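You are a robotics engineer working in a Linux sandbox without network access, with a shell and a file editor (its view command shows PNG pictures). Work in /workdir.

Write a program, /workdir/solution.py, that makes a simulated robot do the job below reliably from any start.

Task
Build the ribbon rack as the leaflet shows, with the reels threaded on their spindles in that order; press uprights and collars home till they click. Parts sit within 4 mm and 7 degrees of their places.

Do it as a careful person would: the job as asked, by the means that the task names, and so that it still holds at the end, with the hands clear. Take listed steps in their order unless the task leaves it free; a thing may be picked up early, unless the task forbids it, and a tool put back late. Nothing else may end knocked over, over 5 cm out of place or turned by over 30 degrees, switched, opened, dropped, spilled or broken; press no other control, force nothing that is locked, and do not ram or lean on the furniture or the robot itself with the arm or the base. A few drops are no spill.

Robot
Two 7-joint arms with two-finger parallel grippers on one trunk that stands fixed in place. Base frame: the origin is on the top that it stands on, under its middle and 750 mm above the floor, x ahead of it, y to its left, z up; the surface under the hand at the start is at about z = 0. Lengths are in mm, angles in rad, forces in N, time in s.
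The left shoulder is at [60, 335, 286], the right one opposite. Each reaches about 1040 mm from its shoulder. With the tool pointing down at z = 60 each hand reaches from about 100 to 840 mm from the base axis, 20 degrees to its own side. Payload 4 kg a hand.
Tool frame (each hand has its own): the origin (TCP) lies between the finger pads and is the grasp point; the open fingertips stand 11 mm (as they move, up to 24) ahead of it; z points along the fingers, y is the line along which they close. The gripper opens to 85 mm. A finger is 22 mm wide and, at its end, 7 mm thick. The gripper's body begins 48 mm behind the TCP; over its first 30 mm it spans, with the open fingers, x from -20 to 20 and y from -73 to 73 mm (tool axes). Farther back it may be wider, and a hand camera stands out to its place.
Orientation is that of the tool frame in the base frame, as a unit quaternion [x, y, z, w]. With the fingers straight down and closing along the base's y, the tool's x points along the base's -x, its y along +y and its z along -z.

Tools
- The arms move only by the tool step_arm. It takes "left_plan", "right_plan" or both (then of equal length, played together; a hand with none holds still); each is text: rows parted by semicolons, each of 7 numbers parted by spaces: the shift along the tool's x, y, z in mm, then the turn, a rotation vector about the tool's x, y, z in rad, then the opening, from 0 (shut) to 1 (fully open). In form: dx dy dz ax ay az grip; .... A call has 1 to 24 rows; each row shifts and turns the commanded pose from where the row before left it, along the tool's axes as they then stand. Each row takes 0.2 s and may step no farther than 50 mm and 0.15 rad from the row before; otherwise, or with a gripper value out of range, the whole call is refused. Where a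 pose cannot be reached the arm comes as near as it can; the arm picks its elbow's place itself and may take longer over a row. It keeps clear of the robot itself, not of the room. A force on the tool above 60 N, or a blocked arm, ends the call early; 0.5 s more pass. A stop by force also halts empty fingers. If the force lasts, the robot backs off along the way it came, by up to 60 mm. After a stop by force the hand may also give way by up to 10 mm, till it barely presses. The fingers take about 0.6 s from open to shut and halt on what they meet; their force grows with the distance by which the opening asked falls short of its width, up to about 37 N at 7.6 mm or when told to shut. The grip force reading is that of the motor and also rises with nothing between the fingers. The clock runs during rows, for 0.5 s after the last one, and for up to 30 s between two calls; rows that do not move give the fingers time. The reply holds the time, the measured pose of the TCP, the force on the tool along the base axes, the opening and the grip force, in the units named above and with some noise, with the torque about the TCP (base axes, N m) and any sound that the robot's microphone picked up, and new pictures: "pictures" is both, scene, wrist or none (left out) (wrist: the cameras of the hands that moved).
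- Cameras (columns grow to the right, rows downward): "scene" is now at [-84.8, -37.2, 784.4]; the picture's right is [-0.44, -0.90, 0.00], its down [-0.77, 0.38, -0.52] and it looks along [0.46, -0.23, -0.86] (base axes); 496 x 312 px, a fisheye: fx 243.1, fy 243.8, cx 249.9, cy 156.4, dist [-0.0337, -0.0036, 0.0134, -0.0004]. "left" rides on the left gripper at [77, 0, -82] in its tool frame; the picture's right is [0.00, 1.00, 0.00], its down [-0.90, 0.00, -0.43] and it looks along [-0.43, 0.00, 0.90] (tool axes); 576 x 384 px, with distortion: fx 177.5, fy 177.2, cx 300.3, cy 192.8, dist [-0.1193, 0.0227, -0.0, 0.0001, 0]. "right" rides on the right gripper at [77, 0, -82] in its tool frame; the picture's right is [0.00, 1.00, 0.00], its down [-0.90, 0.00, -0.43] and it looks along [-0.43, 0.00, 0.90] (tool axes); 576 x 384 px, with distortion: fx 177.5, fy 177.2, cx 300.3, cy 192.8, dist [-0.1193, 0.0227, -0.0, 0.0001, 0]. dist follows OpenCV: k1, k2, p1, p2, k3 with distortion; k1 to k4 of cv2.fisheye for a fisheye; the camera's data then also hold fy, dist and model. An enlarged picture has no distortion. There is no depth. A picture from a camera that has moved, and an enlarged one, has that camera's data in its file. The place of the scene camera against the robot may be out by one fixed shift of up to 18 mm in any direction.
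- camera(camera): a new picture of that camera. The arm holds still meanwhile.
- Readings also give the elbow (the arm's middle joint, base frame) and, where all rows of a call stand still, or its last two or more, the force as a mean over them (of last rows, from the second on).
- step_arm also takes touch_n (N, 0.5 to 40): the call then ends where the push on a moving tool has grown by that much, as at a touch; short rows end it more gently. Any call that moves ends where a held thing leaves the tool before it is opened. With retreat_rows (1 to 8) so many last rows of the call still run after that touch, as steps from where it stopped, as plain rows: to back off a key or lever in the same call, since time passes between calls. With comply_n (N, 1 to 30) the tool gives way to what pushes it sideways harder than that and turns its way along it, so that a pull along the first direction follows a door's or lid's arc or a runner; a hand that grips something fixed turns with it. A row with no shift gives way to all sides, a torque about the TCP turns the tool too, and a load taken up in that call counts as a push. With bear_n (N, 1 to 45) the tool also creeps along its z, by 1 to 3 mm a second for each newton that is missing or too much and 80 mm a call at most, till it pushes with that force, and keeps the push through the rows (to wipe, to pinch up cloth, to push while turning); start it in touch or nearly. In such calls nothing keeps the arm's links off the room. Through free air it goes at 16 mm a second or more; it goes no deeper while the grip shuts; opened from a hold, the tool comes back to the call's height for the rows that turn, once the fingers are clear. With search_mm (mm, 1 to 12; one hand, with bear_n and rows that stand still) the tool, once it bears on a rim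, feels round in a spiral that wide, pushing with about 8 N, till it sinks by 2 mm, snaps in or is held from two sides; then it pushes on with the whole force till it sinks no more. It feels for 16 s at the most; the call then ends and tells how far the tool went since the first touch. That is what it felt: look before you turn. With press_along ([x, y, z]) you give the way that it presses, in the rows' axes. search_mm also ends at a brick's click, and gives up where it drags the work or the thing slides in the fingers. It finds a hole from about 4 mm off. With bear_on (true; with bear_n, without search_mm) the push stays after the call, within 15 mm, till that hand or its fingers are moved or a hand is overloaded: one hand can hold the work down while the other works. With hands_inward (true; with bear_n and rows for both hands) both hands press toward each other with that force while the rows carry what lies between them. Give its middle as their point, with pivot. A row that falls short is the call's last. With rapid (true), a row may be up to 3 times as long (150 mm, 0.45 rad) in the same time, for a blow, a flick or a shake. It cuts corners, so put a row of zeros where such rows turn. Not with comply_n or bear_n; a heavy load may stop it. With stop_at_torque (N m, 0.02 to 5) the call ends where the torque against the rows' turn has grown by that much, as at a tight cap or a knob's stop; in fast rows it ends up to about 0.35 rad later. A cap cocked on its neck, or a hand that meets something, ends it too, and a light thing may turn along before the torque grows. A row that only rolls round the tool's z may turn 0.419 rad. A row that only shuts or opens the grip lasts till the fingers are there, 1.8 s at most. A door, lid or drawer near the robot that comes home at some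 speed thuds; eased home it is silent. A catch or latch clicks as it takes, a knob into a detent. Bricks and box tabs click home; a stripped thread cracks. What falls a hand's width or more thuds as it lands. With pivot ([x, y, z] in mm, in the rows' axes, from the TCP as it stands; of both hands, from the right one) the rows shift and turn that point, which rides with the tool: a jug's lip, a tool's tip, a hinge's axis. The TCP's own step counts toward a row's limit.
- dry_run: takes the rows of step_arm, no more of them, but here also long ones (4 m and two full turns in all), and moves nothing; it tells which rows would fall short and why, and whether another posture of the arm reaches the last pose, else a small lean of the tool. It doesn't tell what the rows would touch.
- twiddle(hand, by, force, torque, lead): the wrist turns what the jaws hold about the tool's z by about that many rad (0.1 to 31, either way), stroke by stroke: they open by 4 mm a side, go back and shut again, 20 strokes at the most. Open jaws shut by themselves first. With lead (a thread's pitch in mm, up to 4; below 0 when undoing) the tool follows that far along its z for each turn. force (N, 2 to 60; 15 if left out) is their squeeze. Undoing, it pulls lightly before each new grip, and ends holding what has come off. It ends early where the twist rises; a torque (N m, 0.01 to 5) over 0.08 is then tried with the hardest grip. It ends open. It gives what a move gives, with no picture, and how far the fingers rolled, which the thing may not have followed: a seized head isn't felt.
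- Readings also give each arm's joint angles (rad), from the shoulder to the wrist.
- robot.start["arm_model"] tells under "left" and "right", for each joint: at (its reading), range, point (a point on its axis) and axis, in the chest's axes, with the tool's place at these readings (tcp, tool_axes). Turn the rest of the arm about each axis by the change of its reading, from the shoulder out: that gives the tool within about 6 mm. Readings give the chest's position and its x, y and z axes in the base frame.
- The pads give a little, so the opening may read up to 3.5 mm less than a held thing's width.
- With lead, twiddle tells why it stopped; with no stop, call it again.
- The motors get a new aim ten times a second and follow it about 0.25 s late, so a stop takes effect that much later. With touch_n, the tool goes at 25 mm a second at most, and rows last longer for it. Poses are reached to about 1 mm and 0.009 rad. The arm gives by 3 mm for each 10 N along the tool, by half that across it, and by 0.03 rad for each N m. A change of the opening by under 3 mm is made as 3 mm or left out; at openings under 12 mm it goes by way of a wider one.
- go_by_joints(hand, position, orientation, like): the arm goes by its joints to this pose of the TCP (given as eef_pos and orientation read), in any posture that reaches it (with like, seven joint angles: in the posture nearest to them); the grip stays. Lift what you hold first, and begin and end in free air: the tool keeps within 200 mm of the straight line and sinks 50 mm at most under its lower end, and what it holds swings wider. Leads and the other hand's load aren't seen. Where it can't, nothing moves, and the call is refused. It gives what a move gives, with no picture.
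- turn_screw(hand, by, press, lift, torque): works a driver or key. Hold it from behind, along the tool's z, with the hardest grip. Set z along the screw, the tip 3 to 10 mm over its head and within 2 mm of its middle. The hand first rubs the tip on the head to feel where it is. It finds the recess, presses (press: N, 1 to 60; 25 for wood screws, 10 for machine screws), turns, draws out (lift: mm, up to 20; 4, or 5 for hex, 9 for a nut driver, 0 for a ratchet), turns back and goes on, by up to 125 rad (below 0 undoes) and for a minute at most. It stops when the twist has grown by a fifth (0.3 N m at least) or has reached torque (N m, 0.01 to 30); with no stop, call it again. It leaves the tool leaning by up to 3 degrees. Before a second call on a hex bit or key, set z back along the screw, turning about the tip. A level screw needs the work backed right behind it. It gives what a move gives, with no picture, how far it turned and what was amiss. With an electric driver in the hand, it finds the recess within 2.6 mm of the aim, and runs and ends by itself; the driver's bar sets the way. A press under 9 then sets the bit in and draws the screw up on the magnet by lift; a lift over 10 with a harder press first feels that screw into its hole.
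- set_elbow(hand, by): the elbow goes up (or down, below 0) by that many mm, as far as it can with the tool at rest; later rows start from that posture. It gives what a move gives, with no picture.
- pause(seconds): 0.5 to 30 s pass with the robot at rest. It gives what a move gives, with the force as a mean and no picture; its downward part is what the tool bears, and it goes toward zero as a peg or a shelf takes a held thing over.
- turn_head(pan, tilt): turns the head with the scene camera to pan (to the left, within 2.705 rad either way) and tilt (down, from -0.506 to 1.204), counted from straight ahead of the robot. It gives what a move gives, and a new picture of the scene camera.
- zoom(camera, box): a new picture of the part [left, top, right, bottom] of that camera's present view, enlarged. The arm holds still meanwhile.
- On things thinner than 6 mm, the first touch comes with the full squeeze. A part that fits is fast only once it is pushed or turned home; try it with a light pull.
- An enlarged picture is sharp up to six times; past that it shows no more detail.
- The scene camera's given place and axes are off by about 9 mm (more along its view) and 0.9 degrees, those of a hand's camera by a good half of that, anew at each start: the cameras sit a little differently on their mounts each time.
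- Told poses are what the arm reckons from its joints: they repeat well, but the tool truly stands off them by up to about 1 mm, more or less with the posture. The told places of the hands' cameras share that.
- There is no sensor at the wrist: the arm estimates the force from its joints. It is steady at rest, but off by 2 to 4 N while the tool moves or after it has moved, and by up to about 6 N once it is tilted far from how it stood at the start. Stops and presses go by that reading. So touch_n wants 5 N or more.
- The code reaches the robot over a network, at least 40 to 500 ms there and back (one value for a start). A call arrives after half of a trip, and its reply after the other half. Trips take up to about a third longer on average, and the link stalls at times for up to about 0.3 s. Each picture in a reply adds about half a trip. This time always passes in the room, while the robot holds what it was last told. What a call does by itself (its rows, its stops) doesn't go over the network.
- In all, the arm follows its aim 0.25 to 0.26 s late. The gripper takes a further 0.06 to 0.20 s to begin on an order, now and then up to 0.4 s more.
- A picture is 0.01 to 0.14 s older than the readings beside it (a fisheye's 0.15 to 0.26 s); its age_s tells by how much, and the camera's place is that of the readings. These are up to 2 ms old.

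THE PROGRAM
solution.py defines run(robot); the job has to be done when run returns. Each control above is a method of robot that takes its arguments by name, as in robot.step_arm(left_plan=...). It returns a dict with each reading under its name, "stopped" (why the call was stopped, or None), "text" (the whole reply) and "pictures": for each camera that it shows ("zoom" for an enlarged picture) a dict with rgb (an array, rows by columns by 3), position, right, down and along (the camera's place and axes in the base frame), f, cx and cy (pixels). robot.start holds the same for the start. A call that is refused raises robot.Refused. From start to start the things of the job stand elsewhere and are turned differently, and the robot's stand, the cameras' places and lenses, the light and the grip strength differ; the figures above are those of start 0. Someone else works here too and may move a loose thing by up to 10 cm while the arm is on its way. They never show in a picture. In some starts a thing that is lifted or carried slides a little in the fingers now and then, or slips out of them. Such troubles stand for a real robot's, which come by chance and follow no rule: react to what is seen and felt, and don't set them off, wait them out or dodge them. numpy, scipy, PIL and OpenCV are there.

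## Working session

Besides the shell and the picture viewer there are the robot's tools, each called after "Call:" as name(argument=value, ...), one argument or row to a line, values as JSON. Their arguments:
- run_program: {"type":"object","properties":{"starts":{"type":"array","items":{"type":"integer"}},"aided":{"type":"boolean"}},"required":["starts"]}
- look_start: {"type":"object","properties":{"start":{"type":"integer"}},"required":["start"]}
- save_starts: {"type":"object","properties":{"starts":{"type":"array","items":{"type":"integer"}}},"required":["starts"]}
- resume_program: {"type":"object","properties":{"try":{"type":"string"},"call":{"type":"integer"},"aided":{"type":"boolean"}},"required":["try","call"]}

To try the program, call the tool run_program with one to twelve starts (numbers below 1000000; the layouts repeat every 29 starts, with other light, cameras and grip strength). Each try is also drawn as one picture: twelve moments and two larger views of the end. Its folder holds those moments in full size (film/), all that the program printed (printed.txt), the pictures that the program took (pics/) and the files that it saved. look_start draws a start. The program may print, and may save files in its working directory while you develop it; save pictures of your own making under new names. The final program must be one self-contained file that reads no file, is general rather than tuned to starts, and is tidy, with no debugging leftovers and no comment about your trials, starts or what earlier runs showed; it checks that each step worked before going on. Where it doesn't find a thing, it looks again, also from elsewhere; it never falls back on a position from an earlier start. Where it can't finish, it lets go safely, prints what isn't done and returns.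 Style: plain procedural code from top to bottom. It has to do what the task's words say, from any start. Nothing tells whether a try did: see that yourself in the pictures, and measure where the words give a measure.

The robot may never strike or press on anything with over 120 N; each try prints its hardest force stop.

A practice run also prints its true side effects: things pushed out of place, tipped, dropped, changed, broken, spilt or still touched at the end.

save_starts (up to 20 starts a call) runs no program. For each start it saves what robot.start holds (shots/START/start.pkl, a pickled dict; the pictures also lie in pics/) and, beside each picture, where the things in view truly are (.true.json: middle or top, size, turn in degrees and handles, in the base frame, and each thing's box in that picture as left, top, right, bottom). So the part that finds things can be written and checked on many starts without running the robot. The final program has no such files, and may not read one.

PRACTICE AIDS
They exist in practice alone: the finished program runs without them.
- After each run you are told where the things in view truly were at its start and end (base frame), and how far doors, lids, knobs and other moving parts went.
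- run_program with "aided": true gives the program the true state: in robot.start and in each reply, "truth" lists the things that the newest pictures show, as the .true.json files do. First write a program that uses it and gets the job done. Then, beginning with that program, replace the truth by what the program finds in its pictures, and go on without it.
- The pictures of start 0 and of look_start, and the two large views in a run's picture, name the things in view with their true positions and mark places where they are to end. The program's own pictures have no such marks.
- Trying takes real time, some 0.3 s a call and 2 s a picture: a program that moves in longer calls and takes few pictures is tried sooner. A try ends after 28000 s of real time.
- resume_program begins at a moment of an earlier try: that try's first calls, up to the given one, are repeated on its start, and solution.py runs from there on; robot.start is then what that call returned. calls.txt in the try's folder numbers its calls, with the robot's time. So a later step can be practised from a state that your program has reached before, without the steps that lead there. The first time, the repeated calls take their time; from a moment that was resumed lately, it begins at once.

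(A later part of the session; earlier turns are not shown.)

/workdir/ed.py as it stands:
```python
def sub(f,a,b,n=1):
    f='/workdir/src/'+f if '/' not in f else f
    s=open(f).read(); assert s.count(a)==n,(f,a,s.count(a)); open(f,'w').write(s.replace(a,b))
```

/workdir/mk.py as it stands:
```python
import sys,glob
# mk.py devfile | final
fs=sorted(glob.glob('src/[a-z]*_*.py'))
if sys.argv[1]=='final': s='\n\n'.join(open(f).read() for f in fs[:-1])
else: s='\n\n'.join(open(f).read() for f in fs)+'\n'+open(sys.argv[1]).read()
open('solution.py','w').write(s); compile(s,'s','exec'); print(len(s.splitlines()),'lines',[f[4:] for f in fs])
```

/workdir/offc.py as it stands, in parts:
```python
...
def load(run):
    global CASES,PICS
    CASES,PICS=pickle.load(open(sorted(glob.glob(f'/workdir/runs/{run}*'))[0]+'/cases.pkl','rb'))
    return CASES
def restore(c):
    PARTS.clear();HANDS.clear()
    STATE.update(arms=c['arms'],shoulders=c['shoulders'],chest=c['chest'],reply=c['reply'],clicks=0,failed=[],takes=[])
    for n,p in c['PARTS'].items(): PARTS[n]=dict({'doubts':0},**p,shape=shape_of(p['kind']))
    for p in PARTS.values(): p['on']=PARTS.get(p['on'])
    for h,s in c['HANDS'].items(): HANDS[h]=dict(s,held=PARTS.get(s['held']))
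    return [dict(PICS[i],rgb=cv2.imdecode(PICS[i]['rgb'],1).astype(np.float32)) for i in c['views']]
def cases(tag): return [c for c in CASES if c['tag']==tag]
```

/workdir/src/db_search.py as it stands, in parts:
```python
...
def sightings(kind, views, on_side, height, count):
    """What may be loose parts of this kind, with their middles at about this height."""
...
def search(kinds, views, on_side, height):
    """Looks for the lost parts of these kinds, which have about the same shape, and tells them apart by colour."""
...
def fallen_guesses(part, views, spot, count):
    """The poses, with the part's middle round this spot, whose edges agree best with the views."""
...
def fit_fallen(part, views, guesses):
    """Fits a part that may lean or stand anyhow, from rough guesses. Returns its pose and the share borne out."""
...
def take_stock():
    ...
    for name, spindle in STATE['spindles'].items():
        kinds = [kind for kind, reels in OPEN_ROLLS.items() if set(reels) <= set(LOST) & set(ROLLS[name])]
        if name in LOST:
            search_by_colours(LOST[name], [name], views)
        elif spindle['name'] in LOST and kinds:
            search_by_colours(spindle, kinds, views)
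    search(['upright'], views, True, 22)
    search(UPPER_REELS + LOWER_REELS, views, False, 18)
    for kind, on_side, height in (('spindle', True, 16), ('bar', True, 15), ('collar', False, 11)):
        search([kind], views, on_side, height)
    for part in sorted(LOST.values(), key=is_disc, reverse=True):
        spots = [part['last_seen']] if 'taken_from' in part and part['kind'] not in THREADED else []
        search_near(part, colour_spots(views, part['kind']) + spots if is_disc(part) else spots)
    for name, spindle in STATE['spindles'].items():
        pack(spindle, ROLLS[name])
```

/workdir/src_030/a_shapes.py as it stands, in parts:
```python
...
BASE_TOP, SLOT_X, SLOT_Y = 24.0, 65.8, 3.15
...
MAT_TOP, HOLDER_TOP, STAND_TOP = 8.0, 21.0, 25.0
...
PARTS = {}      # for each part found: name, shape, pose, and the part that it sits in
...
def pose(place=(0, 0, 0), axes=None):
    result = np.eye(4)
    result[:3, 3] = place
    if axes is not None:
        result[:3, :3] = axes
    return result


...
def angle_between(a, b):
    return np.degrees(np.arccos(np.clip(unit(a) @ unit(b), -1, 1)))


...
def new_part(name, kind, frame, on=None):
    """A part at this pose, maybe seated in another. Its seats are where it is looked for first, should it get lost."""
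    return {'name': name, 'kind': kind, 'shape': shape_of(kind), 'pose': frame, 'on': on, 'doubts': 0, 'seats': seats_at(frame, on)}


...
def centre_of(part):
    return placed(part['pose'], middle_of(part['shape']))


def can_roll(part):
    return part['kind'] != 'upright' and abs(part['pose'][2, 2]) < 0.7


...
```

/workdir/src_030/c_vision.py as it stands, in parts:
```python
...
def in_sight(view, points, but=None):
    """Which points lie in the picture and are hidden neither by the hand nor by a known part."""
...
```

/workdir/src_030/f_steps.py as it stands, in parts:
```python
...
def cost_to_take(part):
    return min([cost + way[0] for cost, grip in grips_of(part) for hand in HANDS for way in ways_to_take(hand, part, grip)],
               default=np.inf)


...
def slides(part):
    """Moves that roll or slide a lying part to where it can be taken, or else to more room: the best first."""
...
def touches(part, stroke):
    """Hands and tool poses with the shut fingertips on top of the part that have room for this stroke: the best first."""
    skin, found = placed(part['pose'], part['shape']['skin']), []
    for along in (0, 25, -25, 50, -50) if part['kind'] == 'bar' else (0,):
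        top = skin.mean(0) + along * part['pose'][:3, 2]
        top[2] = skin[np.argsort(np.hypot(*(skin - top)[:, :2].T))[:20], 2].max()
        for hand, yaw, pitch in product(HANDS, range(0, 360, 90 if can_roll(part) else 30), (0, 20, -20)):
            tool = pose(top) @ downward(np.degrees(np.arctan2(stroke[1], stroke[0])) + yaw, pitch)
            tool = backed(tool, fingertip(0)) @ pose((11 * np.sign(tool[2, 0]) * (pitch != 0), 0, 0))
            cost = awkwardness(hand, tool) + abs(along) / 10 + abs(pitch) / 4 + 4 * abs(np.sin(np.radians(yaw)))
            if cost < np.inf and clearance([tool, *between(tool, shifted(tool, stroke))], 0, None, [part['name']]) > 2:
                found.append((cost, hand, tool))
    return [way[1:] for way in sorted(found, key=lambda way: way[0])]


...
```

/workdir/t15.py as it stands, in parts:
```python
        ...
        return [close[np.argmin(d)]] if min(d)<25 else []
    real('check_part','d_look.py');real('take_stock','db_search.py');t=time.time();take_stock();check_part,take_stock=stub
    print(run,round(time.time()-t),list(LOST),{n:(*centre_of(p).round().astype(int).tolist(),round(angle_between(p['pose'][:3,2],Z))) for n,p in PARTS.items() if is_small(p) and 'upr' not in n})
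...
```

View /tmp/m.png

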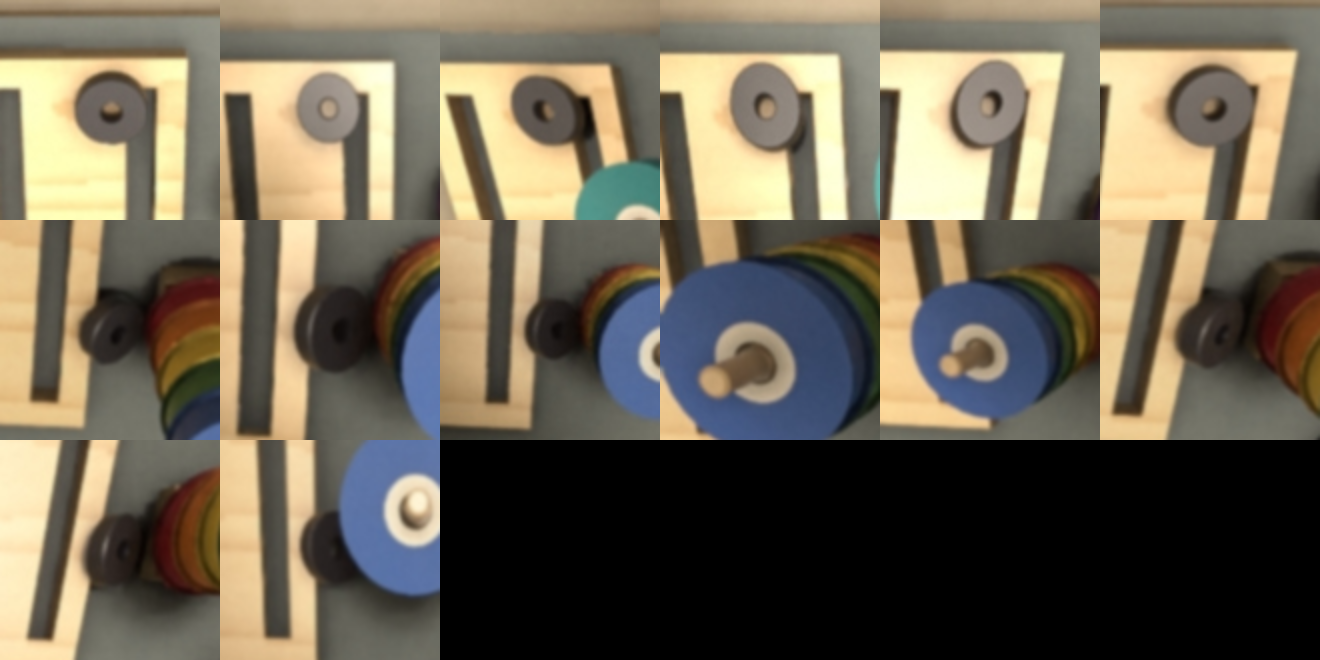

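```bash
cd /workdir; sed -n 1,79p src/da_survey.py; sed -n 100,115p src/da_survey.py
```

```text
# ---------------------------------------------------------------- finding things

def on_plane(view, spots, height):
    """Where the rays through these pixels meet the level plane at this height."""
    eye = eye_pose(view)
    rays = np.c_[(np.reshape(spots, (-1, 2)) - view['centre']) / view['f'], np.ones(np.size(spots) // 2)] @ eye[:3, :3].T
    return eye[:3, 3] + rays * (height - eye[2, 3]) / np.minimum(rays[:, 2:], -0.2)


def matches(view, shape, turns, height, scale, count, apart):
    """The best matches of the shape's outline from above, turned in each of these ways, at this height in the view."""
    rows, columns = view['rgb'].shape[:2]
    corners = on_plane(view, [(0, 0), (columns, 0), (0, rows), (columns, rows)], height)[:, :2]
    low, high = np.maximum(corners.min(0), WORK_AREA[0]), np.minimum(corners.max(0), WORK_AREA[1])
    grid = np.stack(np.meshgrid(np.arange(low[0], high[0], scale), np.arange(low[1], high[1], scale), height), -1)[:, :, 0]
    few = grid[::4, ::4]
    seen = in_sight(view, few.reshape(-1, 3)).reshape(few.shape[:2]).astype(np.float32)
    field = edge_field(sample(view['rgb'], pixels(view, grid)), 1.0) * cv2.resize(seen, grid.shape[1::-1])[..., None]
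    best, best_turn = np.full(grid.shape[:2], -1.0, np.float32), np.zeros(grid.shape[:2], int)
    for i, frame in enumerate(turns):
        edges = edges_from(1e4 * Z, shape, frame)
        spots = np.round(placed(frame, edges[:, :3])[:, :2] / scale).astype(int)
        along = unit(edges[:, 3:] @ frame[:2, :3].T)
        half = np.abs(spots).max(0)
        kernel = np.zeros((*(2 * half[::-1] + 1), 2), np.float32)
        np.add.at(kernel, tuple((spots + half).T[::-1]), across_doubled(along) / len(edges))
        score = sum(cv2.filter2D(field[..., k], -1, kernel[..., k], borderType=cv2.BORDER_CONSTANT) for k in (0, 1))
        best_turn[score > best] = i
        best = np.maximum(best, score)
    size = 2 * int(apart / scale) + 1
    peaks = np.argwhere(best >= cv2.dilate(best, np.ones((size, size))))
    peaks = peaks[np.argsort(-best[tuple(peaks.T)])[:count]]
    return [(float(best[r, c]), shifted(turns[best_turn[r, c]], grid[r, c] * (1, 1, 0))) for r, c in peaks]


def find_flat(kind, views, height, yaws, spins=(0,)):
    """Adds the best match for a large flat thing that lies apart from the known ones. Returns the view that shows it."""
    found = [(0.55, None, None)]
    for view in views:
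        for _, frame in matches(view, shape_of(kind), [spun(Z, yaw) for yaw in yaws], height, 3.0, 4, 30):
            for spin in spins if all(gap(frame, part['pose'])[0] > 150 for part in PARTS.values()) else ():
                part = new_part(kind, kind, frame @ spun(Z, spin))
                part['pose'], share = fit(part, [view], freedom((20, 20, 8), (1, 1, 5)), 6.0)
                seen = len(edges_in(view, part, part['pose'])) / len(part['shape']['edges'])
                found.append((share * seen ** 0.3, view, part['pose']))
    _, view, frame = max(found, key=lambda each: each[0])
    if view is not None:
        if kind == 'base':
            strips = [placed(frame, line((-70, y, BASE_TOP + 1), (70, y, BASE_TOP + 1))[:, :3]) for y in (-82, 82)]
            front, back = (np.median(sample(view['rgb'], pixels(view, strip)), axis=0) for strip in strips)
            frame = frame if front[1] / front[0] > back[1] / back[0] else frame @ spun(Z, 180)
        add_part(kind, kind, pose(frame[:3, 3] * (1, 1, 0)) @ spun(Z, yaw_of(frame)))
    return view


def bench_axes():
    """Midway between tray and mat, with x from the tray to the mat."""
    tray, mat = PARTS['tray']['pose'][:3, 3], PARTS['mat']['pose'][:3, 3]
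    return pose((tray + mat) / 2 * (1, 1, 0)) @ spun(Z, np.degrees(np.arctan2(mat[1] - tray[1], mat[0] - tray[0])))


def on_bench(points):
    """Whether the points lie well within the table's far edge."""
    return placed(inverse(bench_axes()), points)[:, 1].min() > -175


def find_leaflet(views):
    """The leaflet's easel, where there is one, stands between the work and the robot."""
    bench, found = bench_axes(), []
    part = new_part('leaflet', 'leaflet', bench @ pose((0, 220, 0)))
    guesses = [bench @ pose((x, y, 0)) @ spun(Z, yaw)
               for x in range(-150, 151, 6) for y in range(160, 300, 4) for yaw in range(-12, 13, 2)]
    for view in views:
        found.append(best_fit(part, [view], freedom((20, 20, 5), (1, 1, 3)), best_guesses(part, [view], guesses, 4.0, 5, 12), 8.0))
    frame, share = max(found, key=lambda each: each[1])
    if share > 0.45:
        add_part('leaflet', 'leaflet', frame)


def find_bench():
    """Finds base, tray, mat and leaflet, from more and more places. Returns the pictures."""
    views = []
    for spots in (((480, -230), (450, 130)), ((560, -80), (330, 60)), ((330, -300), (500, 330))):
        for x, y in spots:
            spot = pose((x, y, 0)) @ spun(Z, 90)
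            views += look_down(spot, [tile(spot, 0, 800, 530)])
        for kind, height, most, spins in (('base', BASE_TOP, 180, (0, 180)), ('tray', MAT_TOP, 180, (0, 180)), ('mat', MAT_TOP, 90, (0,))):
            if kind not in PARTS and find_flat(kind, views, height, range(0, most, 2), spins) is None:
                break
        else:
            find_leaflet(views)
            return views
    raise Trouble('base, tray and mat were not all found')
```

```bash
cd /workdir; python3 - <<'E'
exec(open('/tmp/e3.py').read())
sub('db_search.py',"""    for kind, on_side, height in (('spindle', True, 16), ('bar', True, 15), ('collar', False, 11)):
        search([kind], views, on_side, height)
""","""    for ground, (kind, height) in product((MAT_TOP, BASE_TOP - 2), (('spindle', 8), ('bar', 7), ('collar', 3))):
        search([kind], views, kind != 'collar', ground + height)
""")
sub('f_steps.py',"(0, 20, -20)):","(0, 20, -20, 40, -40)):")
E
grep -n "^MAT_TOP\|MAT_TOP.*=" src/a_shapes.py | head -2
cat > t38.py <<'E'
exec(open('offc.py').read())
C=load('030_start7'); views=restore(cases('round')[1])
print([(round(s['share'],2),centre_of(s['part']).round().tolist()) for s in sightings('collar',views,False,25,6)])
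C=load('030_start9'); views=restore(cases('round')[1]); part=new_part('collar 1','collar',pose())
spot=np.array([488,-367.,0]); views=[v for v in views if in_sight(v,np.array([[488,-370,25.]]))[0]]
f,s=fit_fallen(part,views,fallen_guesses(part,views,spot,12)); print(f,s)
part['pose']=f; PARTS['collar 1']=part; t=time.time()
print(cost_to_take(part))
for m in slides(part)[:8]:
    tt=touches(part,m*(1.9 if can_roll(part) else 1))
    print('  ',m.round(),len(tt),[(h,t_[:3,3].round(),round(angle_between(t_[:3,2],-Z))) for h,t_ in tt[:1]])
print(time.time()-t)
E
python3 t38.py
```

```text
32:MAT_TOP, HOLDER_TOP, STAND_TOP = 8.0, 21.0, 25.0
245:        return make_shape([block(-125, 125, -125, 125, 0, MAT_TOP)], [rectangle(-125, 125, -125, 125, MAT_TOP, 8)], spacing=0)
[(0.95, [438.0, -410.0, 25.0]), (0.55, [180.0, -638.0, 18.0]), (0.55, [310.0, -581.0, 37.0]), (0.6, [206.0, -603.0, 14.0]), (0.54, [203.0, -473.0, 47.0]), (0.42, [531.0, 597.0, 18.0])]
[[   0.07   -1.      0.06  487.56]
 [   0.75    0.09    0.65 -368.88]
 [  -0.65   -0.      0.76   20.47]
 [   0.      0.      0.      1.  ]] 0.8383394602263866
inf
   [14. -1.  0.] 0 []
   [-14.   1.   0.] 0 []
   [28. -2.  0.] 0 []
   [-28.   2.   0.] 0 []
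   [-42.   4.   0.] 0 []
   [42. -4.  0.] 0 []
   [-56.   5.   0.] 0 []
   [56. -5.  0.] 0 []
2.3432652950286865
```

```bash
cd /workdir; sed -i 's/(0, 20, -20, 40, -40)):/(0, 20, -20)):/' src/f_steps.py; cat src/a_shapes.py
```

```text
"""Builds the ribbon rack of the leaflet.

Every part has a model (convex pieces and edges). The hand cameras find the parts, the models are fitted
to the pictures, and grips and paths are chosen so that hand and arm keep clear of all that is known.
Lengths are in mm. Poses are 4 x 4 matrices in the base frame. Round parts have their axis along z.
"""
from contextlib import contextmanager, suppress
from functools import lru_cache
from itertools import product

import cv2
import numpy as np
from scipy.ndimage import maximum_filter
from scipy.optimize import least_squares, linprog
from scipy.spatial import ConvexHull
from scipy.spatial.transform import Rotation

# The leaflet. Rack axes: x to the right as seen from the brass rule, y to the back, z up.
UPPER_REELS = ('red', 'orange', 'yellow', 'green', 'blue')      # from the flange on, which lies to the left
LOWER_REELS = ('purple', 'pink', 'white', 'teal')
ROLLS = {'upper roll': UPPER_REELS, 'lower roll': LOWER_REELS}  # spindles with their reels and collars
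OPEN_ROLLS = {f'spindle with reels up to {reels[i]}': reels[:i + 1] for reels in ROLLS.values() for i in range(len(reels))}
THREADED = {**ROLLS, **OPEN_ROLLS}
COLOURS = {'red': (358, 0.63, 0.7), 'orange': (26, 0.72, 0.8), 'yellow': (48, 0.63, 0.88), 'green': (106, 0.39, 0.55),
           'blue': (220, 0.5, 0.62), 'purple': (283, 0.4, 0.6), 'pink': (350, 0.31, 0.88), 'white': (40, 0.06, 0.9),
           'teal': (173, 0.48, 0.56), 'collar': (35, 0.1, 0.3), 'spindle': (35, 0.42, 0.78), 'bar': (40, 0.68, 0.56)}
BASE_TOP, SLOT_X, SLOT_Y = 24.0, 65.8, 3.15
UPPER_NOTCH, LOWER_NOTCH, BAR_NOTCH = (51.0, 94.8), (-11.7, 44.8), (-58.5, 25.8)    # (y, z) of the axes
FLANGE_LOW, FLANGE_HIGH, SHOULDER, SPINDLE_TIP = 16.0, 21.0, 123.3, 149.0           # along the spindle

# The parts tray: two slots with the uprights, a stand with a hole for each spindle, and a cradle for the bar.
MAT_TOP, HOLDER_TOP, STAND_TOP = 8.0, 21.0, 25.0
HOLDER_SLOTS = ((-35.0, 57.0), (-95.0, 57.0))
STAND_HOLES = ((35.0, 60.0), (95.0, 60.0))
CRADLE = (0.0, -110.0, 24.0)

UPRIGHT_OUTLINE = (
    (-75, 0), (-75, 34.3), (-71.8, 39.2), (-66.3, 39.2), (-63.2, 34.3), (-63.2, 21.8), (-53.8, 21.8),
    (-53.8, 34.3), (-50.3, 39.2), (-45.3, 39.2), (-24.6, 58), (-19.4, 58), (-16.3, 53), (-16.3, 40.8),
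    (-7.1, 40.8), (-7.1, 53), (-3.7, 58), (1.3, 58), (38.2, 108), (43.1, 108), (46.3, 103), (46.3, 90.8),
    (55.6, 90.8), (55.6, 103), (58.9, 108), (63.9, 108), (75, 93.4), (75, 0), (53.1, 0), (53.1, -12),
    (-46.9, -12), (-46.9, 0))

WORK_AREA = np.array(((20.0, -680.0), (820.0, 680.0)))
SPARE_OPENING, TIGHT_OPENING, LIFT, HIGH = 12.0, 5.0, 30.0, 345.0
GOOD_FIT = 0.65     # the share of a part's edges that a picture has to bear out

X, Y, Z = np.eye(3)
STATE = {}      # the robot, its last reply and its arm model
HANDS = {}      # for each hand: commanded pose, opening, held part, camera correction
PARTS = {}      # for each part found: name, shape, pose, and the part that it sits in
LOST = {}       # the parts that have to be looked for


class Trouble(Exception):
    """A step did not work out."""


class NoWay(Trouble):
    """No grip gets a part to its place from where it lies."""


class CameApart(Exception):
    """A roll has lost its collar in a fall."""


# ---------------------------------------------------------------- poses

def turn(vector):
    return cv2.Rodrigues(np.array(vector, float))[0]


def turn_of(matrix):
    return Rotation.from_matrix(matrix).as_rotvec()


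def pose(place=(0, 0, 0), axes=None):
    result = np.eye(4)
    result[:3, 3] = place
    if axes is not None:
        result[:3, :3] = axes
    return result


def spun(axis, degrees):
    return pose(axes=turn(np.radians(degrees) * np.asarray(axis)))


def inverse(frame):
    return pose(-frame[:3, 3] @ frame[:3, :3], frame[:3, :3].T)


def placed(frame, points):
    return np.asarray(points, float) @ frame[:3, :3].T + frame[:3, 3]


def shifted(frame, by):
    return pose(by) @ frame


def unit(vector):
    return vector / (np.linalg.norm(vector, axis=-1, keepdims=True) + 1e-12)


def angle_between(a, b):
    return np.degrees(np.arccos(np.clip(unit(a) @ unit(b), -1, 1)))


def pointed(frame, axis):
    """The frame, turned the shortest way till its z lies along axis."""
    about = np.cross(frame[:3, 2], unit(axis))
    angle = np.arctan2(np.linalg.norm(about), frame[:3, 2] @ unit(axis))
    return pose(frame[:3, 3], turn(angle * unit(about + 1e-9 * frame[:3, 0])) @ frame[:3, :3])


def gap(a, b):
    """Distance and angle (degrees) between two poses."""
    return np.linalg.norm(a[:3, 3] - b[:3, 3]), np.degrees(np.linalg.norm(turn_of(a[:3, :3].T @ b[:3, :3])))


def yaw_of(frame):
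    return np.degrees(np.arctan2(frame[1, 0], frame[0, 0]))


def downward(yaw, pitch=0, roll=0):
    """Fingers down; at yaw 0 the camera is on the robot's side, and pitch swings the fingers towards it."""
    return spun(Z, yaw) @ spun(Y, 180 + pitch) @ spun(X, roll)


# ---------------------------------------------------------------- shapes

def block(x0, x1, y0, y1, z0, z1):
    return np.array([(x, y, z) for x in (x0, x1) for y in (y0, y1) for z in (z0, z1)], float)


def slab(outline, half):
    return np.array([(x, y, z) for x in (-half, half) for y, z in outline], float)


def ring(radius, z, count, middle=(0, 0)):
    """Edge samples of a circle: rows of place and direction."""
    t = np.arange(count) * 2 * np.pi / count
    return np.c_[middle[0] + radius * np.cos(t), middle[1] + radius * np.sin(t), z + 0 * t, -np.sin(t), np.cos(t), 0 * t]


def drum(radius, z0, z1):
    return np.vstack([ring(radius, z, 16)[:, :3] for z in (z0, z1)])


def line(a, b, spacing=5.0, margin=1.5):
    """Edge samples of a straight edge."""
    a, b = np.array(a, float), np.array(b, float)
    length = np.linalg.norm(b - a)
    count = max(1, round((length - 2 * margin) / spacing))
    along = margin + (np.arange(count) + 0.5) * (length - 2 * margin) / count
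    return np.c_[a + along[:, None] * unit(b - a), np.tile(unit(b - a), (count, 1))]


def rectangle(x0, x1, y0, y1, z, spacing=5.0, margin=1.5):
    corners = ((x0, y0, z), (x1, y0, z), (x1, y1, z), (x0, y1, z))
    return np.vstack([line(corners[i - 1], corners[i], spacing, margin) for i in range(4)])


def skin_of(corners, spacing):
    """Points spread over the surface of a convex piece."""
    points = []
    for a, b, c in corners[ConvexHull(corners).simplices]:
        n = int(max(np.linalg.norm(b - a), np.linalg.norm(c - a), np.linalg.norm(c - b)) / spacing * 1.5) + 1
        points += [a + (b - a) * i / n + (c - a) * j / n for i in range(n + 1) for j in range(n + 1 - i)]
    points = np.vstack([corners, points])
    return points[np.unique(np.round(points / spacing), axis=0, return_index=True)[1]]


def make_shape(pieces, edges=(), rods=(), spacing=5.0):
    """A shape: convex pieces as planes, points on its skin, sharp edges, and rods (radius, z0, z1) with outlines."""
    faces = [np.unique(np.round(ConvexHull(piece).equations, 5), axis=0) for piece in pieces]
    most = max(len(f) for f in faces)
    corners = np.vstack(pieces)
    return {'planes': np.array([np.vstack([f, np.repeat(f[:1], most - len(f), 0)]) for f in faces]),
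            'skin': np.vstack([skin_of(piece, spacing) for piece in pieces]) if spacing else corners,
            'edges': np.vstack([np.zeros((0, 6)), *edges]), 'rods': rods, 'pieces': pieces,
            'low': corners.min(0), 'high': corners.max(0)}


def turned_shape(rods, rings):
    return make_shape([drum(*rod) for rod in rods], [ring(*r) for r in rings], [rod for rod in rods if rod[0] < 20])


def united(shape, others):
    """The shape, grown by others: pairs of a shape and its pose in the first one's axes."""
    pieces = [placed(frame, piece) for other, frame in others for piece in other['pieces']]
    edges = [np.c_[placed(frame, other['edges'][:, :3]), other['edges'][:, 3:] @ frame[:3, :3].T] for other, frame in others]
    return make_shape(shape['pieces'] + pieces, [shape['edges'], *edges], shape['rods'], 6)


def reel_width(colour):
    return 20.0 if colour in UPPER_REELS else 25.0


def reel_seat(colour):
    """Where a reel belongs along its spindle."""
    reels = UPPER_REELS if colour in UPPER_REELS else LOWER_REELS
    return pose((0, 0, FLANGE_HIGH + (reels.index(colour) + 0.5) * reel_width(colour)))


def upright_seats():
    return [pose((x, 0, BASE_TOP)) for x in (-SLOT_X, SLOT_X)]


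def stand_seats():
    return [pose((*hole, STAND_TOP - FLANGE_LOW)) for hole in STAND_HOLES]


def notch_seat(notch, middle):
    """Where a rod belongs in the rack: its axis points to the right, and this far along it is the rack's middle."""
    return pose((-middle, notch[0], BASE_TOP + notch[1])) @ spun(Y, 90)


@lru_cache(maxsize=None)
def shape_of(kind):
    if kind == 'base':
        slots = [rectangle(x - 6.6, x + 6.6, SLOT_Y - 50.5, SLOT_Y + 50.5, BASE_TOP, 4) for x in (-SLOT_X, SLOT_X)]
        rule = line((-80, -76.8, BASE_TOP + 0.3), (80, -76.8, BASE_TOP + 0.3), 6)
        return make_shape([block(-92, 92, -88.2, 88.2, 0, BASE_TOP)],
                          [rectangle(-91.9, 91.9, -88.2, 88.2, BASE_TOP, 6, 8), *slots, rule], spacing=0)
    if kind == 'upright':
        o = UPRIGHT_OUTLINE
        pieces = [o[0:5] + ((-63.2, 0),), ((-63.2, 0), o[5], o[6], (-53.8, 0)),
                  ((-53.8, 0), *o[7:10], (-45.3, 0)), ((-45.3, 0), *o[9:13], (-16.3, 0)),
                  ((-16.3, 0), o[13], o[14], (-7.1, 0)), ((-7.1, 0), *o[15:18], (1.3, 0)),
                  ((1.3, 0), *o[17:21], (46.3, 0)), ((46.3, 0), o[21], o[22], (55.6, 0)),
                  ((55.6, 0), *o[23:28]), o[28:]]
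        edges = [line((x, *o[i - 1]), (x, *o[i]), 5, 1) for x in (-6, 6) for i in range(len(o))]
        edges += [line((-6, *corner), (6, *corner), 2.5, 1) for corner in o[:28]]
        return make_shape([slab(piece, 6) for piece in pieces], edges, spacing=6)
    if kind == 'tray':
        cradles = [piece for x in (-50, 50) for piece in (block(x - 5, x + 5, -125, -95, 0, 20),
                                                          block(x - 5, x + 5, -120, -114.5, 0, 29),
                                                          block(x - 5, x + 5, -105.5, -100, 0, 29))]
        return make_shape([block(-125, 125, -140, 140, 0, MAT_TOP), block(15, 115, 40, 80, 0, STAND_TOP),
                           block(-117, -13, -5, 125, 0, HOLDER_TOP), *cradles],
                          [rectangle(-125, 125, -140, 140, MAT_TOP, 10), rectangle(15, 115, 40, 80, STAND_TOP, 4),
                           *[ring(4.3, STAND_TOP, 14, hole) for hole in STAND_HOLES]], spacing=0)
    if kind == 'mat':
        return make_shape([block(-125, 125, -125, 125, 0, MAT_TOP)], [rectangle(-125, 125, -125, 125, MAT_TOP, 8)], spacing=0)
    if kind == 'leaflet':
        sides = [line((x, 0, 2), (x, 148, 262), 10) for x in (-211, 211)]
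        return make_shape([slab(((-1, 0), (148, 262), (156, 262), (186, 0)), 211)],
                          [line((-211, 0, 2), (211, 0, 2), 10), *sides], spacing=0)
    if kind == 'spindle':
        return turned_shape(((4, 0, FLANGE_LOW), (16, FLANGE_LOW, FLANGE_HIGH), (5, FLANGE_HIGH, SHOULDER),
                             (4, SHOULDER, SPINDLE_TIP)),
                            ((3.5, 0, 14), (15.4, FLANGE_LOW, 32), (15.4, FLANGE_HIGH, 32), (4.9, SHOULDER - 0.3, 14),
                             (4, SPINDLE_TIP - 0.7, 22), (3.3, SPINDLE_TIP, 16)))
    if kind == 'bar':
        return turned_shape(((7.6, -84, -75), (4, -75, 75), (7.6, 75, 84)),
                            [(7.3, z, 20) for z in (-84, -75, 75, 84)])
    if kind == 'collar':
        return turned_shape(((15.85, -5, 5),), [(r, z, n) for z in (-5, 5) for r, n in ((15.8, 36), (4.9, 16))])
    if kind == 'rack':
        return united(shape_of('base'), [(shape_of('upright'), seat) for seat in upright_seats()])
    if kind in ROLLS:
        joints = np.linspace(FLANGE_HIGH + 2, SHOULDER - 0.3, len(ROLLS[kind]) + 1)
        return turned_shape(((4, 0, FLANGE_LOW), (16, FLANGE_LOW, FLANGE_HIGH), (27.2, joints[0], joints[-1]),
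                             (15.85, SHOULDER, SHOULDER + 10), (4, SHOULDER + 10, SPINDLE_TIP)),
                            ((3.5, 0, 14), (15.4, FLANGE_LOW, 32), (15.4, FLANGE_HIGH, 32), *[(27, z, 40) for z in joints],
                             (15.8, SHOULDER, 36), (15.8, SHOULDER + 10, 36), (4, SPINDLE_TIP - 0.7, 18)))
    if kind in OPEN_ROLLS:
        bare, reels = shape_of('spindle'), OPEN_ROLLS[kind]
        joints = FLANGE_HIGH + 1 + np.arange(len(reels) + 1) * reel_width(reels[0])
        return make_shape([*bare['pieces'], drum(27.2, joints[0], joints[-1])],
                          [bare['edges'], *[ring(27, z, 40) for z in joints]], bare['rods'])
    half = reel_width(kind) / 2
    return turned_shape(((27.2, -half, half),), [(r, z, n) for z in (-half, half) for r, n in ((27, 48), (11, 24), (5.9, 16))])


def fingertip(opening):
    """How far the fingertips stand ahead of the TCP."""
    return np.sqrt(57.5 ** 2 - (opening / 2 - 5.7) ** 2) - 33.5


@lru_cache(maxsize=None)
def hand_shape(opening):
    tip, half = fingertip(opening), opening / 2
    swing = np.arcsin(37 / 57.5) - np.arcsin((half - 5.7) / 57.5) - 0.12
    crank_y, crank_z = 30.6 + 31.7 * np.cos(swing), 31.7 * np.sin(swing) - 89
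    pieces = []
    for side in ((1, 1, 1), (1, -1, 1)):
        pieces += [block(-11, 11, half, half + 7.5, tip - 38, tip) * side,
                   slab(((half + 7, tip - 6), (half + 12, tip - 6), (half + 14.5, tip - 13), (half + 14.5, tip - 40),
                         (half + 7, tip - 40)), 10) * side,
                   slab(((half + 1, tip - 38), (half + 14.5, tip - 38), (half + 29, tip - 45), (half + 33, tip - 51),
                         (crank_y + 7, crank_z), (crank_y + 2, crank_z - 7), (30, -98), (7, -86)), 19.5) * side]
    camera = np.array([(x, y, z) for y in (-14, 14) for x, z in ((64, -91), (85, -81), (99, -110), (76, -121))], float)
    pieces += [block(-20, 20, -24, 24, -98, -48), drum(38, -200, -96), camera, block(30, 72, -8, 8, -130, -105),
               block(30, 79, -47, 47, -182, -129), block(-55, -30, -14, 14, -127, -81)]
    return make_shape(pieces, spacing=6)


def new_part(name, kind, frame, on=None):
    """A part at this pose, maybe seated in another. Its seats are where it is looked for first, should it get lost."""
    return {'name': name, 'kind': kind, 'shape': shape_of(kind), 'pose': frame, 'on': on, 'doubts': 0, 'seats': seats_at(frame, on)}


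def seats_at(frame, on):
    return [] if on is None else [(on, inverse(on['pose']) @ frame)]


def add_part(name, kind, frame, on=None):
    PARTS[name] = new_part(name, kind, frame, on)
    return PARTS[name]


def release(part, on):
    part.pop('hand', None)
    part.pop('in_hand', None)
    part['on'] = on


def lose(part):
    LOST[part['name']] = PARTS.pop(part['name'], part)
    part['last_seen'] = centre_of(part)
    release(part, None)
    for reel in unpack(part):
        lose(reel)


def pack(spindle, colours):
    """Lets a lying spindle count as one part with those of its reels that it passes through."""
    for reel in [PARTS[colour] for colour in colours if colour in PARTS and spindle['name'] in PARTS and can_roll(spindle)]:
        if distance_to(spindle, [centre_of(reel)]) < 2:
            del PARTS[reel['name']]
            spindle.update(kind=f"spindle with reels up to {reel['name']}",
                           shape=united(spindle['shape'], [(reel['shape'], inverse(spindle['pose']) @ reel['pose'])]))


def unpack(part):
    """Lets the loose reels on a spindle count as parts of their own again. Returns them."""
    reels = [add_part(colour, colour, part['pose'] @ reel_seat(colour), part) for colour in OPEN_ROLLS.get(part['kind'], ())]
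    if reels:
        part.update(kind='spindle', shape=shape_of('spindle'))
    return reels


def find(part, frame, on):
    PARTS[part['name']] = LOST.pop(part['name'])
    part.update(pose=frame, on=on, doubts=0)


def move_part(part, frame):
    """Gives the part a new pose, and takes along what sits in it."""
    for other in PARTS.values():
        if other['on'] is part:
            move_part(other, frame @ inverse(part['pose']) @ other['pose'])
    part['pose'] = frame


def middle_of(shape):
    return (shape['low'] + shape['high']) / 2


def is_small(part):
    return part['kind'] not in ('base', 'rack', 'tray', 'mat', 'leaflet')


def is_disc(part):
    return part['kind'] in ('collar', *UPPER_REELS, *LOWER_REELS)


def centre_of(part):
    return placed(part['pose'], middle_of(part['shape']))


def can_roll(part):
    return part['kind'] != 'upright' and abs(part['pose'][2, 2]) < 0.7


def is_flat(part):
    """Whether this is an upright that lies on its face or has been taken up so, by its edges."""
    if part['kind'] != 'upright':
        return False
    return abs(part['in_hand'][1, 0]) < 0.7 if 'in_hand' in part else abs(part['pose'][2, 0]) > 0.7


def grip_width(part):
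    if part['kind'] in OPEN_ROLLS:
        return 8.0
    return {'upright': 70.0 if is_flat(part) else 12.0, 'spindle': 10.0, 'bar': 8.0, 'collar': 31.5}.get(part['kind'], 54.0)


def squeeze_for(part):
    """The opening to ask for in holding the part. A roll is held gently, and so that no finger can get between its reels."""
    return grip_width(part) - 4.5 if part['kind'] in ROLLS else 0.0


def distances_to(part, points, reach=5.0):
    """The distance from each point to the part, as far as reach; below zero inside it."""
    shape, planes = part['shape'], part['shape']['planes']
    local = placed(inverse(part['pose']), points)
    close = ((local > shape['low'] - reach) & (local < shape['high'] + reach)).all(1)
    distances = np.full(len(local), float(reach))
    distances[close] = (planes[..., :3] @ local[close].T + planes[..., 3:]).max(1).min(0)
    return distances


def distance_to(part, points, reach=25.0):
    return distances_to(part, points, reach).min(initial=reach)


def ground_under(points):
    """The height of the top that lies under each point: table, mat, tray or base."""
    heights = np.zeros(len(points))
    for part in PARTS.values():
        if not is_small(part) and part['kind'] != 'leaflet':
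            local = placed(inverse(part['pose']), points)[:, :2]
            for piece in part['shape']['pieces']:
                over = ((local > piece.min(0)[:2]) & (local < piece.max(0)[:2])).all(1)
                heights[over] = np.maximum(heights[over], piece[:, 2].max())
    return heights


def hidden_by(shape, frame, points, eye, grow):
    """Which of the points the shape, grown by so much, hides from the eye."""
    planes, local = shape['planes'], inverse(frame)
    near = planes[..., :3] @ placed(local, points).T + planes[..., 3:] - grow
    far = planes[..., :3] @ placed(local, eye)[:, None] + planes[..., 3:] - grow
    cross = near / np.where(np.abs(near - far) < 1e-9, 1e-9, near - far)
    enter = np.where(near > 0, np.where(far > 0, 2, cross), 0).max(1)
    leave = np.where((far > 0) & (near <= 0), cross, 1).min(1)
    return (enter < leave).any(0)
```

```bash
cd /workdir; python3 mk.py final; python3 - <<'E'
import ast,re,collections
s=open('/workdir/solution.py').read(); t=ast.parse(s)
names=collections.Counter(n.id for n in ast.walk(t) if isinstance(n,ast.Name) and isinstance(n.ctx,ast.Load))
for n in t.body:
    if isinstance(n,(ast.FunctionDef,ast.ClassDef)) and not names[n.name]: print('unused',n.name)
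    if isinstance(n,ast.Assign):
        for x in ast.walk(n.targets[0]):
            if isinstance(x,ast.Name) and not names[x.id]: print('unused',x.id)
    if isinstance(n,(ast.Import,ast.ImportFrom)):
        for a in n.names:
            if not names[a.asname or a.name]: print('unused import',a.name)
calls=collections.defaultdict(list)
for n in ast.walk(t):
    if isinstance(n,ast.Call) and isinstance(n.func,ast.Name): calls[n.func.id].append(n)
for f in [n for n in ast.walk(t) if isinstance(n,ast.FunctionDef)]:
    loads={n.id for n in ast.walk(f) if isinstance(n,ast.Name) and isinstance(n.ctx,ast.Load)}
    stores={n.id for n in ast.walk(f) if isinstance(n,ast.Name) and isinstance(n.ctx,ast.Store)}|{a.arg for a in f.args.args}
    if stores-loads-{'_'}: print(f.name,'unused locals',stores-loads-{'_'})
    args=[a.arg for a in f.args.args]
    for i in range(len(args)-len(f.args.defaults),len(args)):
        if calls[f.name] and not any(len(c.args)>i or any(k.arg==args[i] for k in c.keywords) or any(isinstance(a,ast.Starred) for a in c.args) for c in calls[f.name]): print(f.name,'never passed',args[i])
print(max(map(len,s.splitlines())), sum(len(l)>130 for l in s.splitlines()))
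for k in set(re.findall(r"STATE\['(\w+)'\]",s)): 
    if s.count(f"STATE['{k}']")<2: print('state',k)
E
grep -n "^.\{134,\}$" solution.py | cut -c1-60
```

```text
2310 lines ['a_shapes.py', 'b_motion.py', 'c_vision.py', 'd_look.py', 'da_survey.py', 'db_search.py', 'e_handle.py', 'f_steps.py', 'g_main.py', 'z_dev.py']
unused run
downward never passed roll
feel_to never passed step
edge_terms unused locals {'part'}
lookout never passed pitch
157 12
625:            needed, sunk = (min(16, at_ends - 0.5), acro
1042:        move = linprog(np.eye(len(ways) + 1)[0], -lifts
1234:        for kind, height, most, spins in (('base', BASE
1260:        return skin[:, 2].min() + up > 0 and any(all(di
1731:            found = route(hand, reading(hand, 'joint an
1773:            room = clearance([shifted(frame @ grip, 8 *
1777:                places.append((np.hypot(*(frame[:2, 3] 
```

```bash
cd /workdir; awk 'length>126 {print FILENAME": "$0}' src/[a-y]*.py; grep -n "lookout(" src/*.py | cut -c1-150
```

```text
src/a_shapes.py:     return turned_shape(((27.2, -half, half),), [(r, z, n) for z in (-half, half) for r, n in ((27, 48), (11, 24), (5.9, 16))])
src/a_shapes.py:     return {'name': name, 'kind': kind, 'shape': shape_of(kind), 'pose': frame, 'on': on, 'doubts': 0, 'seats': seats_at(frame, on)}
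src/b_motion.py:             close = close[((close[:, :2] > corners[:, :2].min(0) - least) & (close[:, :2] < corners[:, :2].max(0) + least)).all(1)]
src/b_motion.py:             first, second = (frame if height is None else shifted(frame, (height - frame[2, 3]) * Z) for frame in (start, goal))
src/b_motion.py:             needed, sunk = (min(16, at_ends - 0.5), across) if len(across) < 4 else (16, [shifted(frame, -sag * Z) for frame in across])
src/c_vision.py:     frames[:, :3, :3] = Rotation.from_rotvec(random.normal(0, np.radians(degrees), (count, 3))).as_matrix() @ frames[:, :3, :3]
src/d_look.py:     wide = dict(view_of(hand, state['lens'], tool_pose(hand), reading(hand, 'gripper_width')), told=tool_pose(hand) @ state['mount'])
src/d_look.py:         move = linprog(np.eye(len(ways) + 1)[0], -lifts, heights_of(part, frame), bounds=[(None, None)] + [(-0.1, 0.1)] * len(ways)).x
src/d_look.py:         reach, most = (14, 6) if part['on'] is None and kind in ('spindle', 'bar') else (reach, 2)      # these may have rolled
src/d_look.py:         firm, guesses = freedom((10, 10, 3), (4, 4, 5)), near(frame, reach, yaws=range(-most, most + 1, 2), heights=(-4, 0, 4))
src/d_look.py:     return max(((frame, share * min(1, len(edges_in(view, part, frame)) / (0.9 * usual + 1)) ** 0.4) for frame, share in fits),
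src/da_survey.py:         found.append(best_fit(part, [view], freedom((20, 20, 5), (1, 1, 3)), best_guesses(part, [view], guesses, 4.0, 5, 12), 8.0))
src/da_survey.py:         for kind, height, most, spins in (('base', BASE_TOP, 180, (0, 180)), ('tray', MAT_TOP, 180, (0, 180)), ('mat', MAT_TOP, 90, (0,))):
src/db_search.py:         return skin[:, 2].min() + up > 0 and any(all(distance_to(other, skin + move) > 0 for other in PARTS.values() if other is not part) for move in moves)
src/db_search.py:     rivals = [other for other in PARTS.values() if is_disc(part) and is_disc(other) and gap(part['pose'], other['pose'])[0] < 30]
src/db_search.py:     taken = [placed(part['pose'], middle_of(part['shape'])) for part in PARTS.values() if part['on'] is None and is_small(part)]
src/db_search.py:     views = [view for x, y in ((-80, 50), (80, 10)) for view in look_down(spot @ pose((x, y, 0)), [outline_of(part)], 200, 25)]
src/db_search.py:     directions = unit(np.array([way for way in product(range(-2, 3), repeat=3) if way > (0, 0, 0) and np.gcd.reduce(way) == 1]))
src/db_search.py:     return [view for x, y in ((-85, 30), (0, -50), (85, 30)) for view in look_down(spot @ pose((x, y, 0)), [points], 225, margin)]
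src/e_handle.py:         return [(abs(pitch - best) / 2 + less ** 2, round_grip(part, 0, pitch, (depth - less - 11 * np.sin(lean)) / np.cos(lean)))
src/e_handle.py:     queue = [(8 * rank + cost + 3, hand, grip, None, None) for rank, hand in enumerate(hands) for cost, grip in grips_of(part)]
src/e_handle.py:             queue += [(cost - 3 + a + b + gap(take, put)[1] / 90, hand, grip, take, put) for a, take in takes for b, put in puts]
src/e_handle.py:             found = route(hand, reading(hand, 'joint angles'), HANDS[hand]['aim'], backed(take, 70), opening_for(part, take)[0], None)
src/f_steps.py:             room = clearance([shifted(frame @ grip, 8 * Z)], width + SPARE_OPENING, (part['shape'], inverse(grip)), [part['name']], 30)
src/f_steps.py:                 places.append((np.hypot(*(frame[:2, 3] - (centre_of(part)[:2] + hole[:2]) / 2)) / 15 + cost + min(step, 8) - room, frame))
src/g_main.py:                  arms={hand: {key: np.array(value) for key, value in model.items()} for hand, model in start['arm_model'].items()})
src/g_main.py:     attempt(fill, place_on(PARTS['rack'], notch_seat(notch, middle), [pose(stop) for stop in way], 4), [name], ('right', 'left'))
src/d_look.py:3:def lookout(point, distance, yaw, slant=0.0, pitch=0.0):
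src/d_look.py:23:        goal = lookout(middle, distance, side * yaw, slant)
src/da_survey.py:83:        goal = lookout(spot[:3, 3], (height + 82) / np.cos(np.radians(9)), yaw_of(spot) - 90, 9)
```

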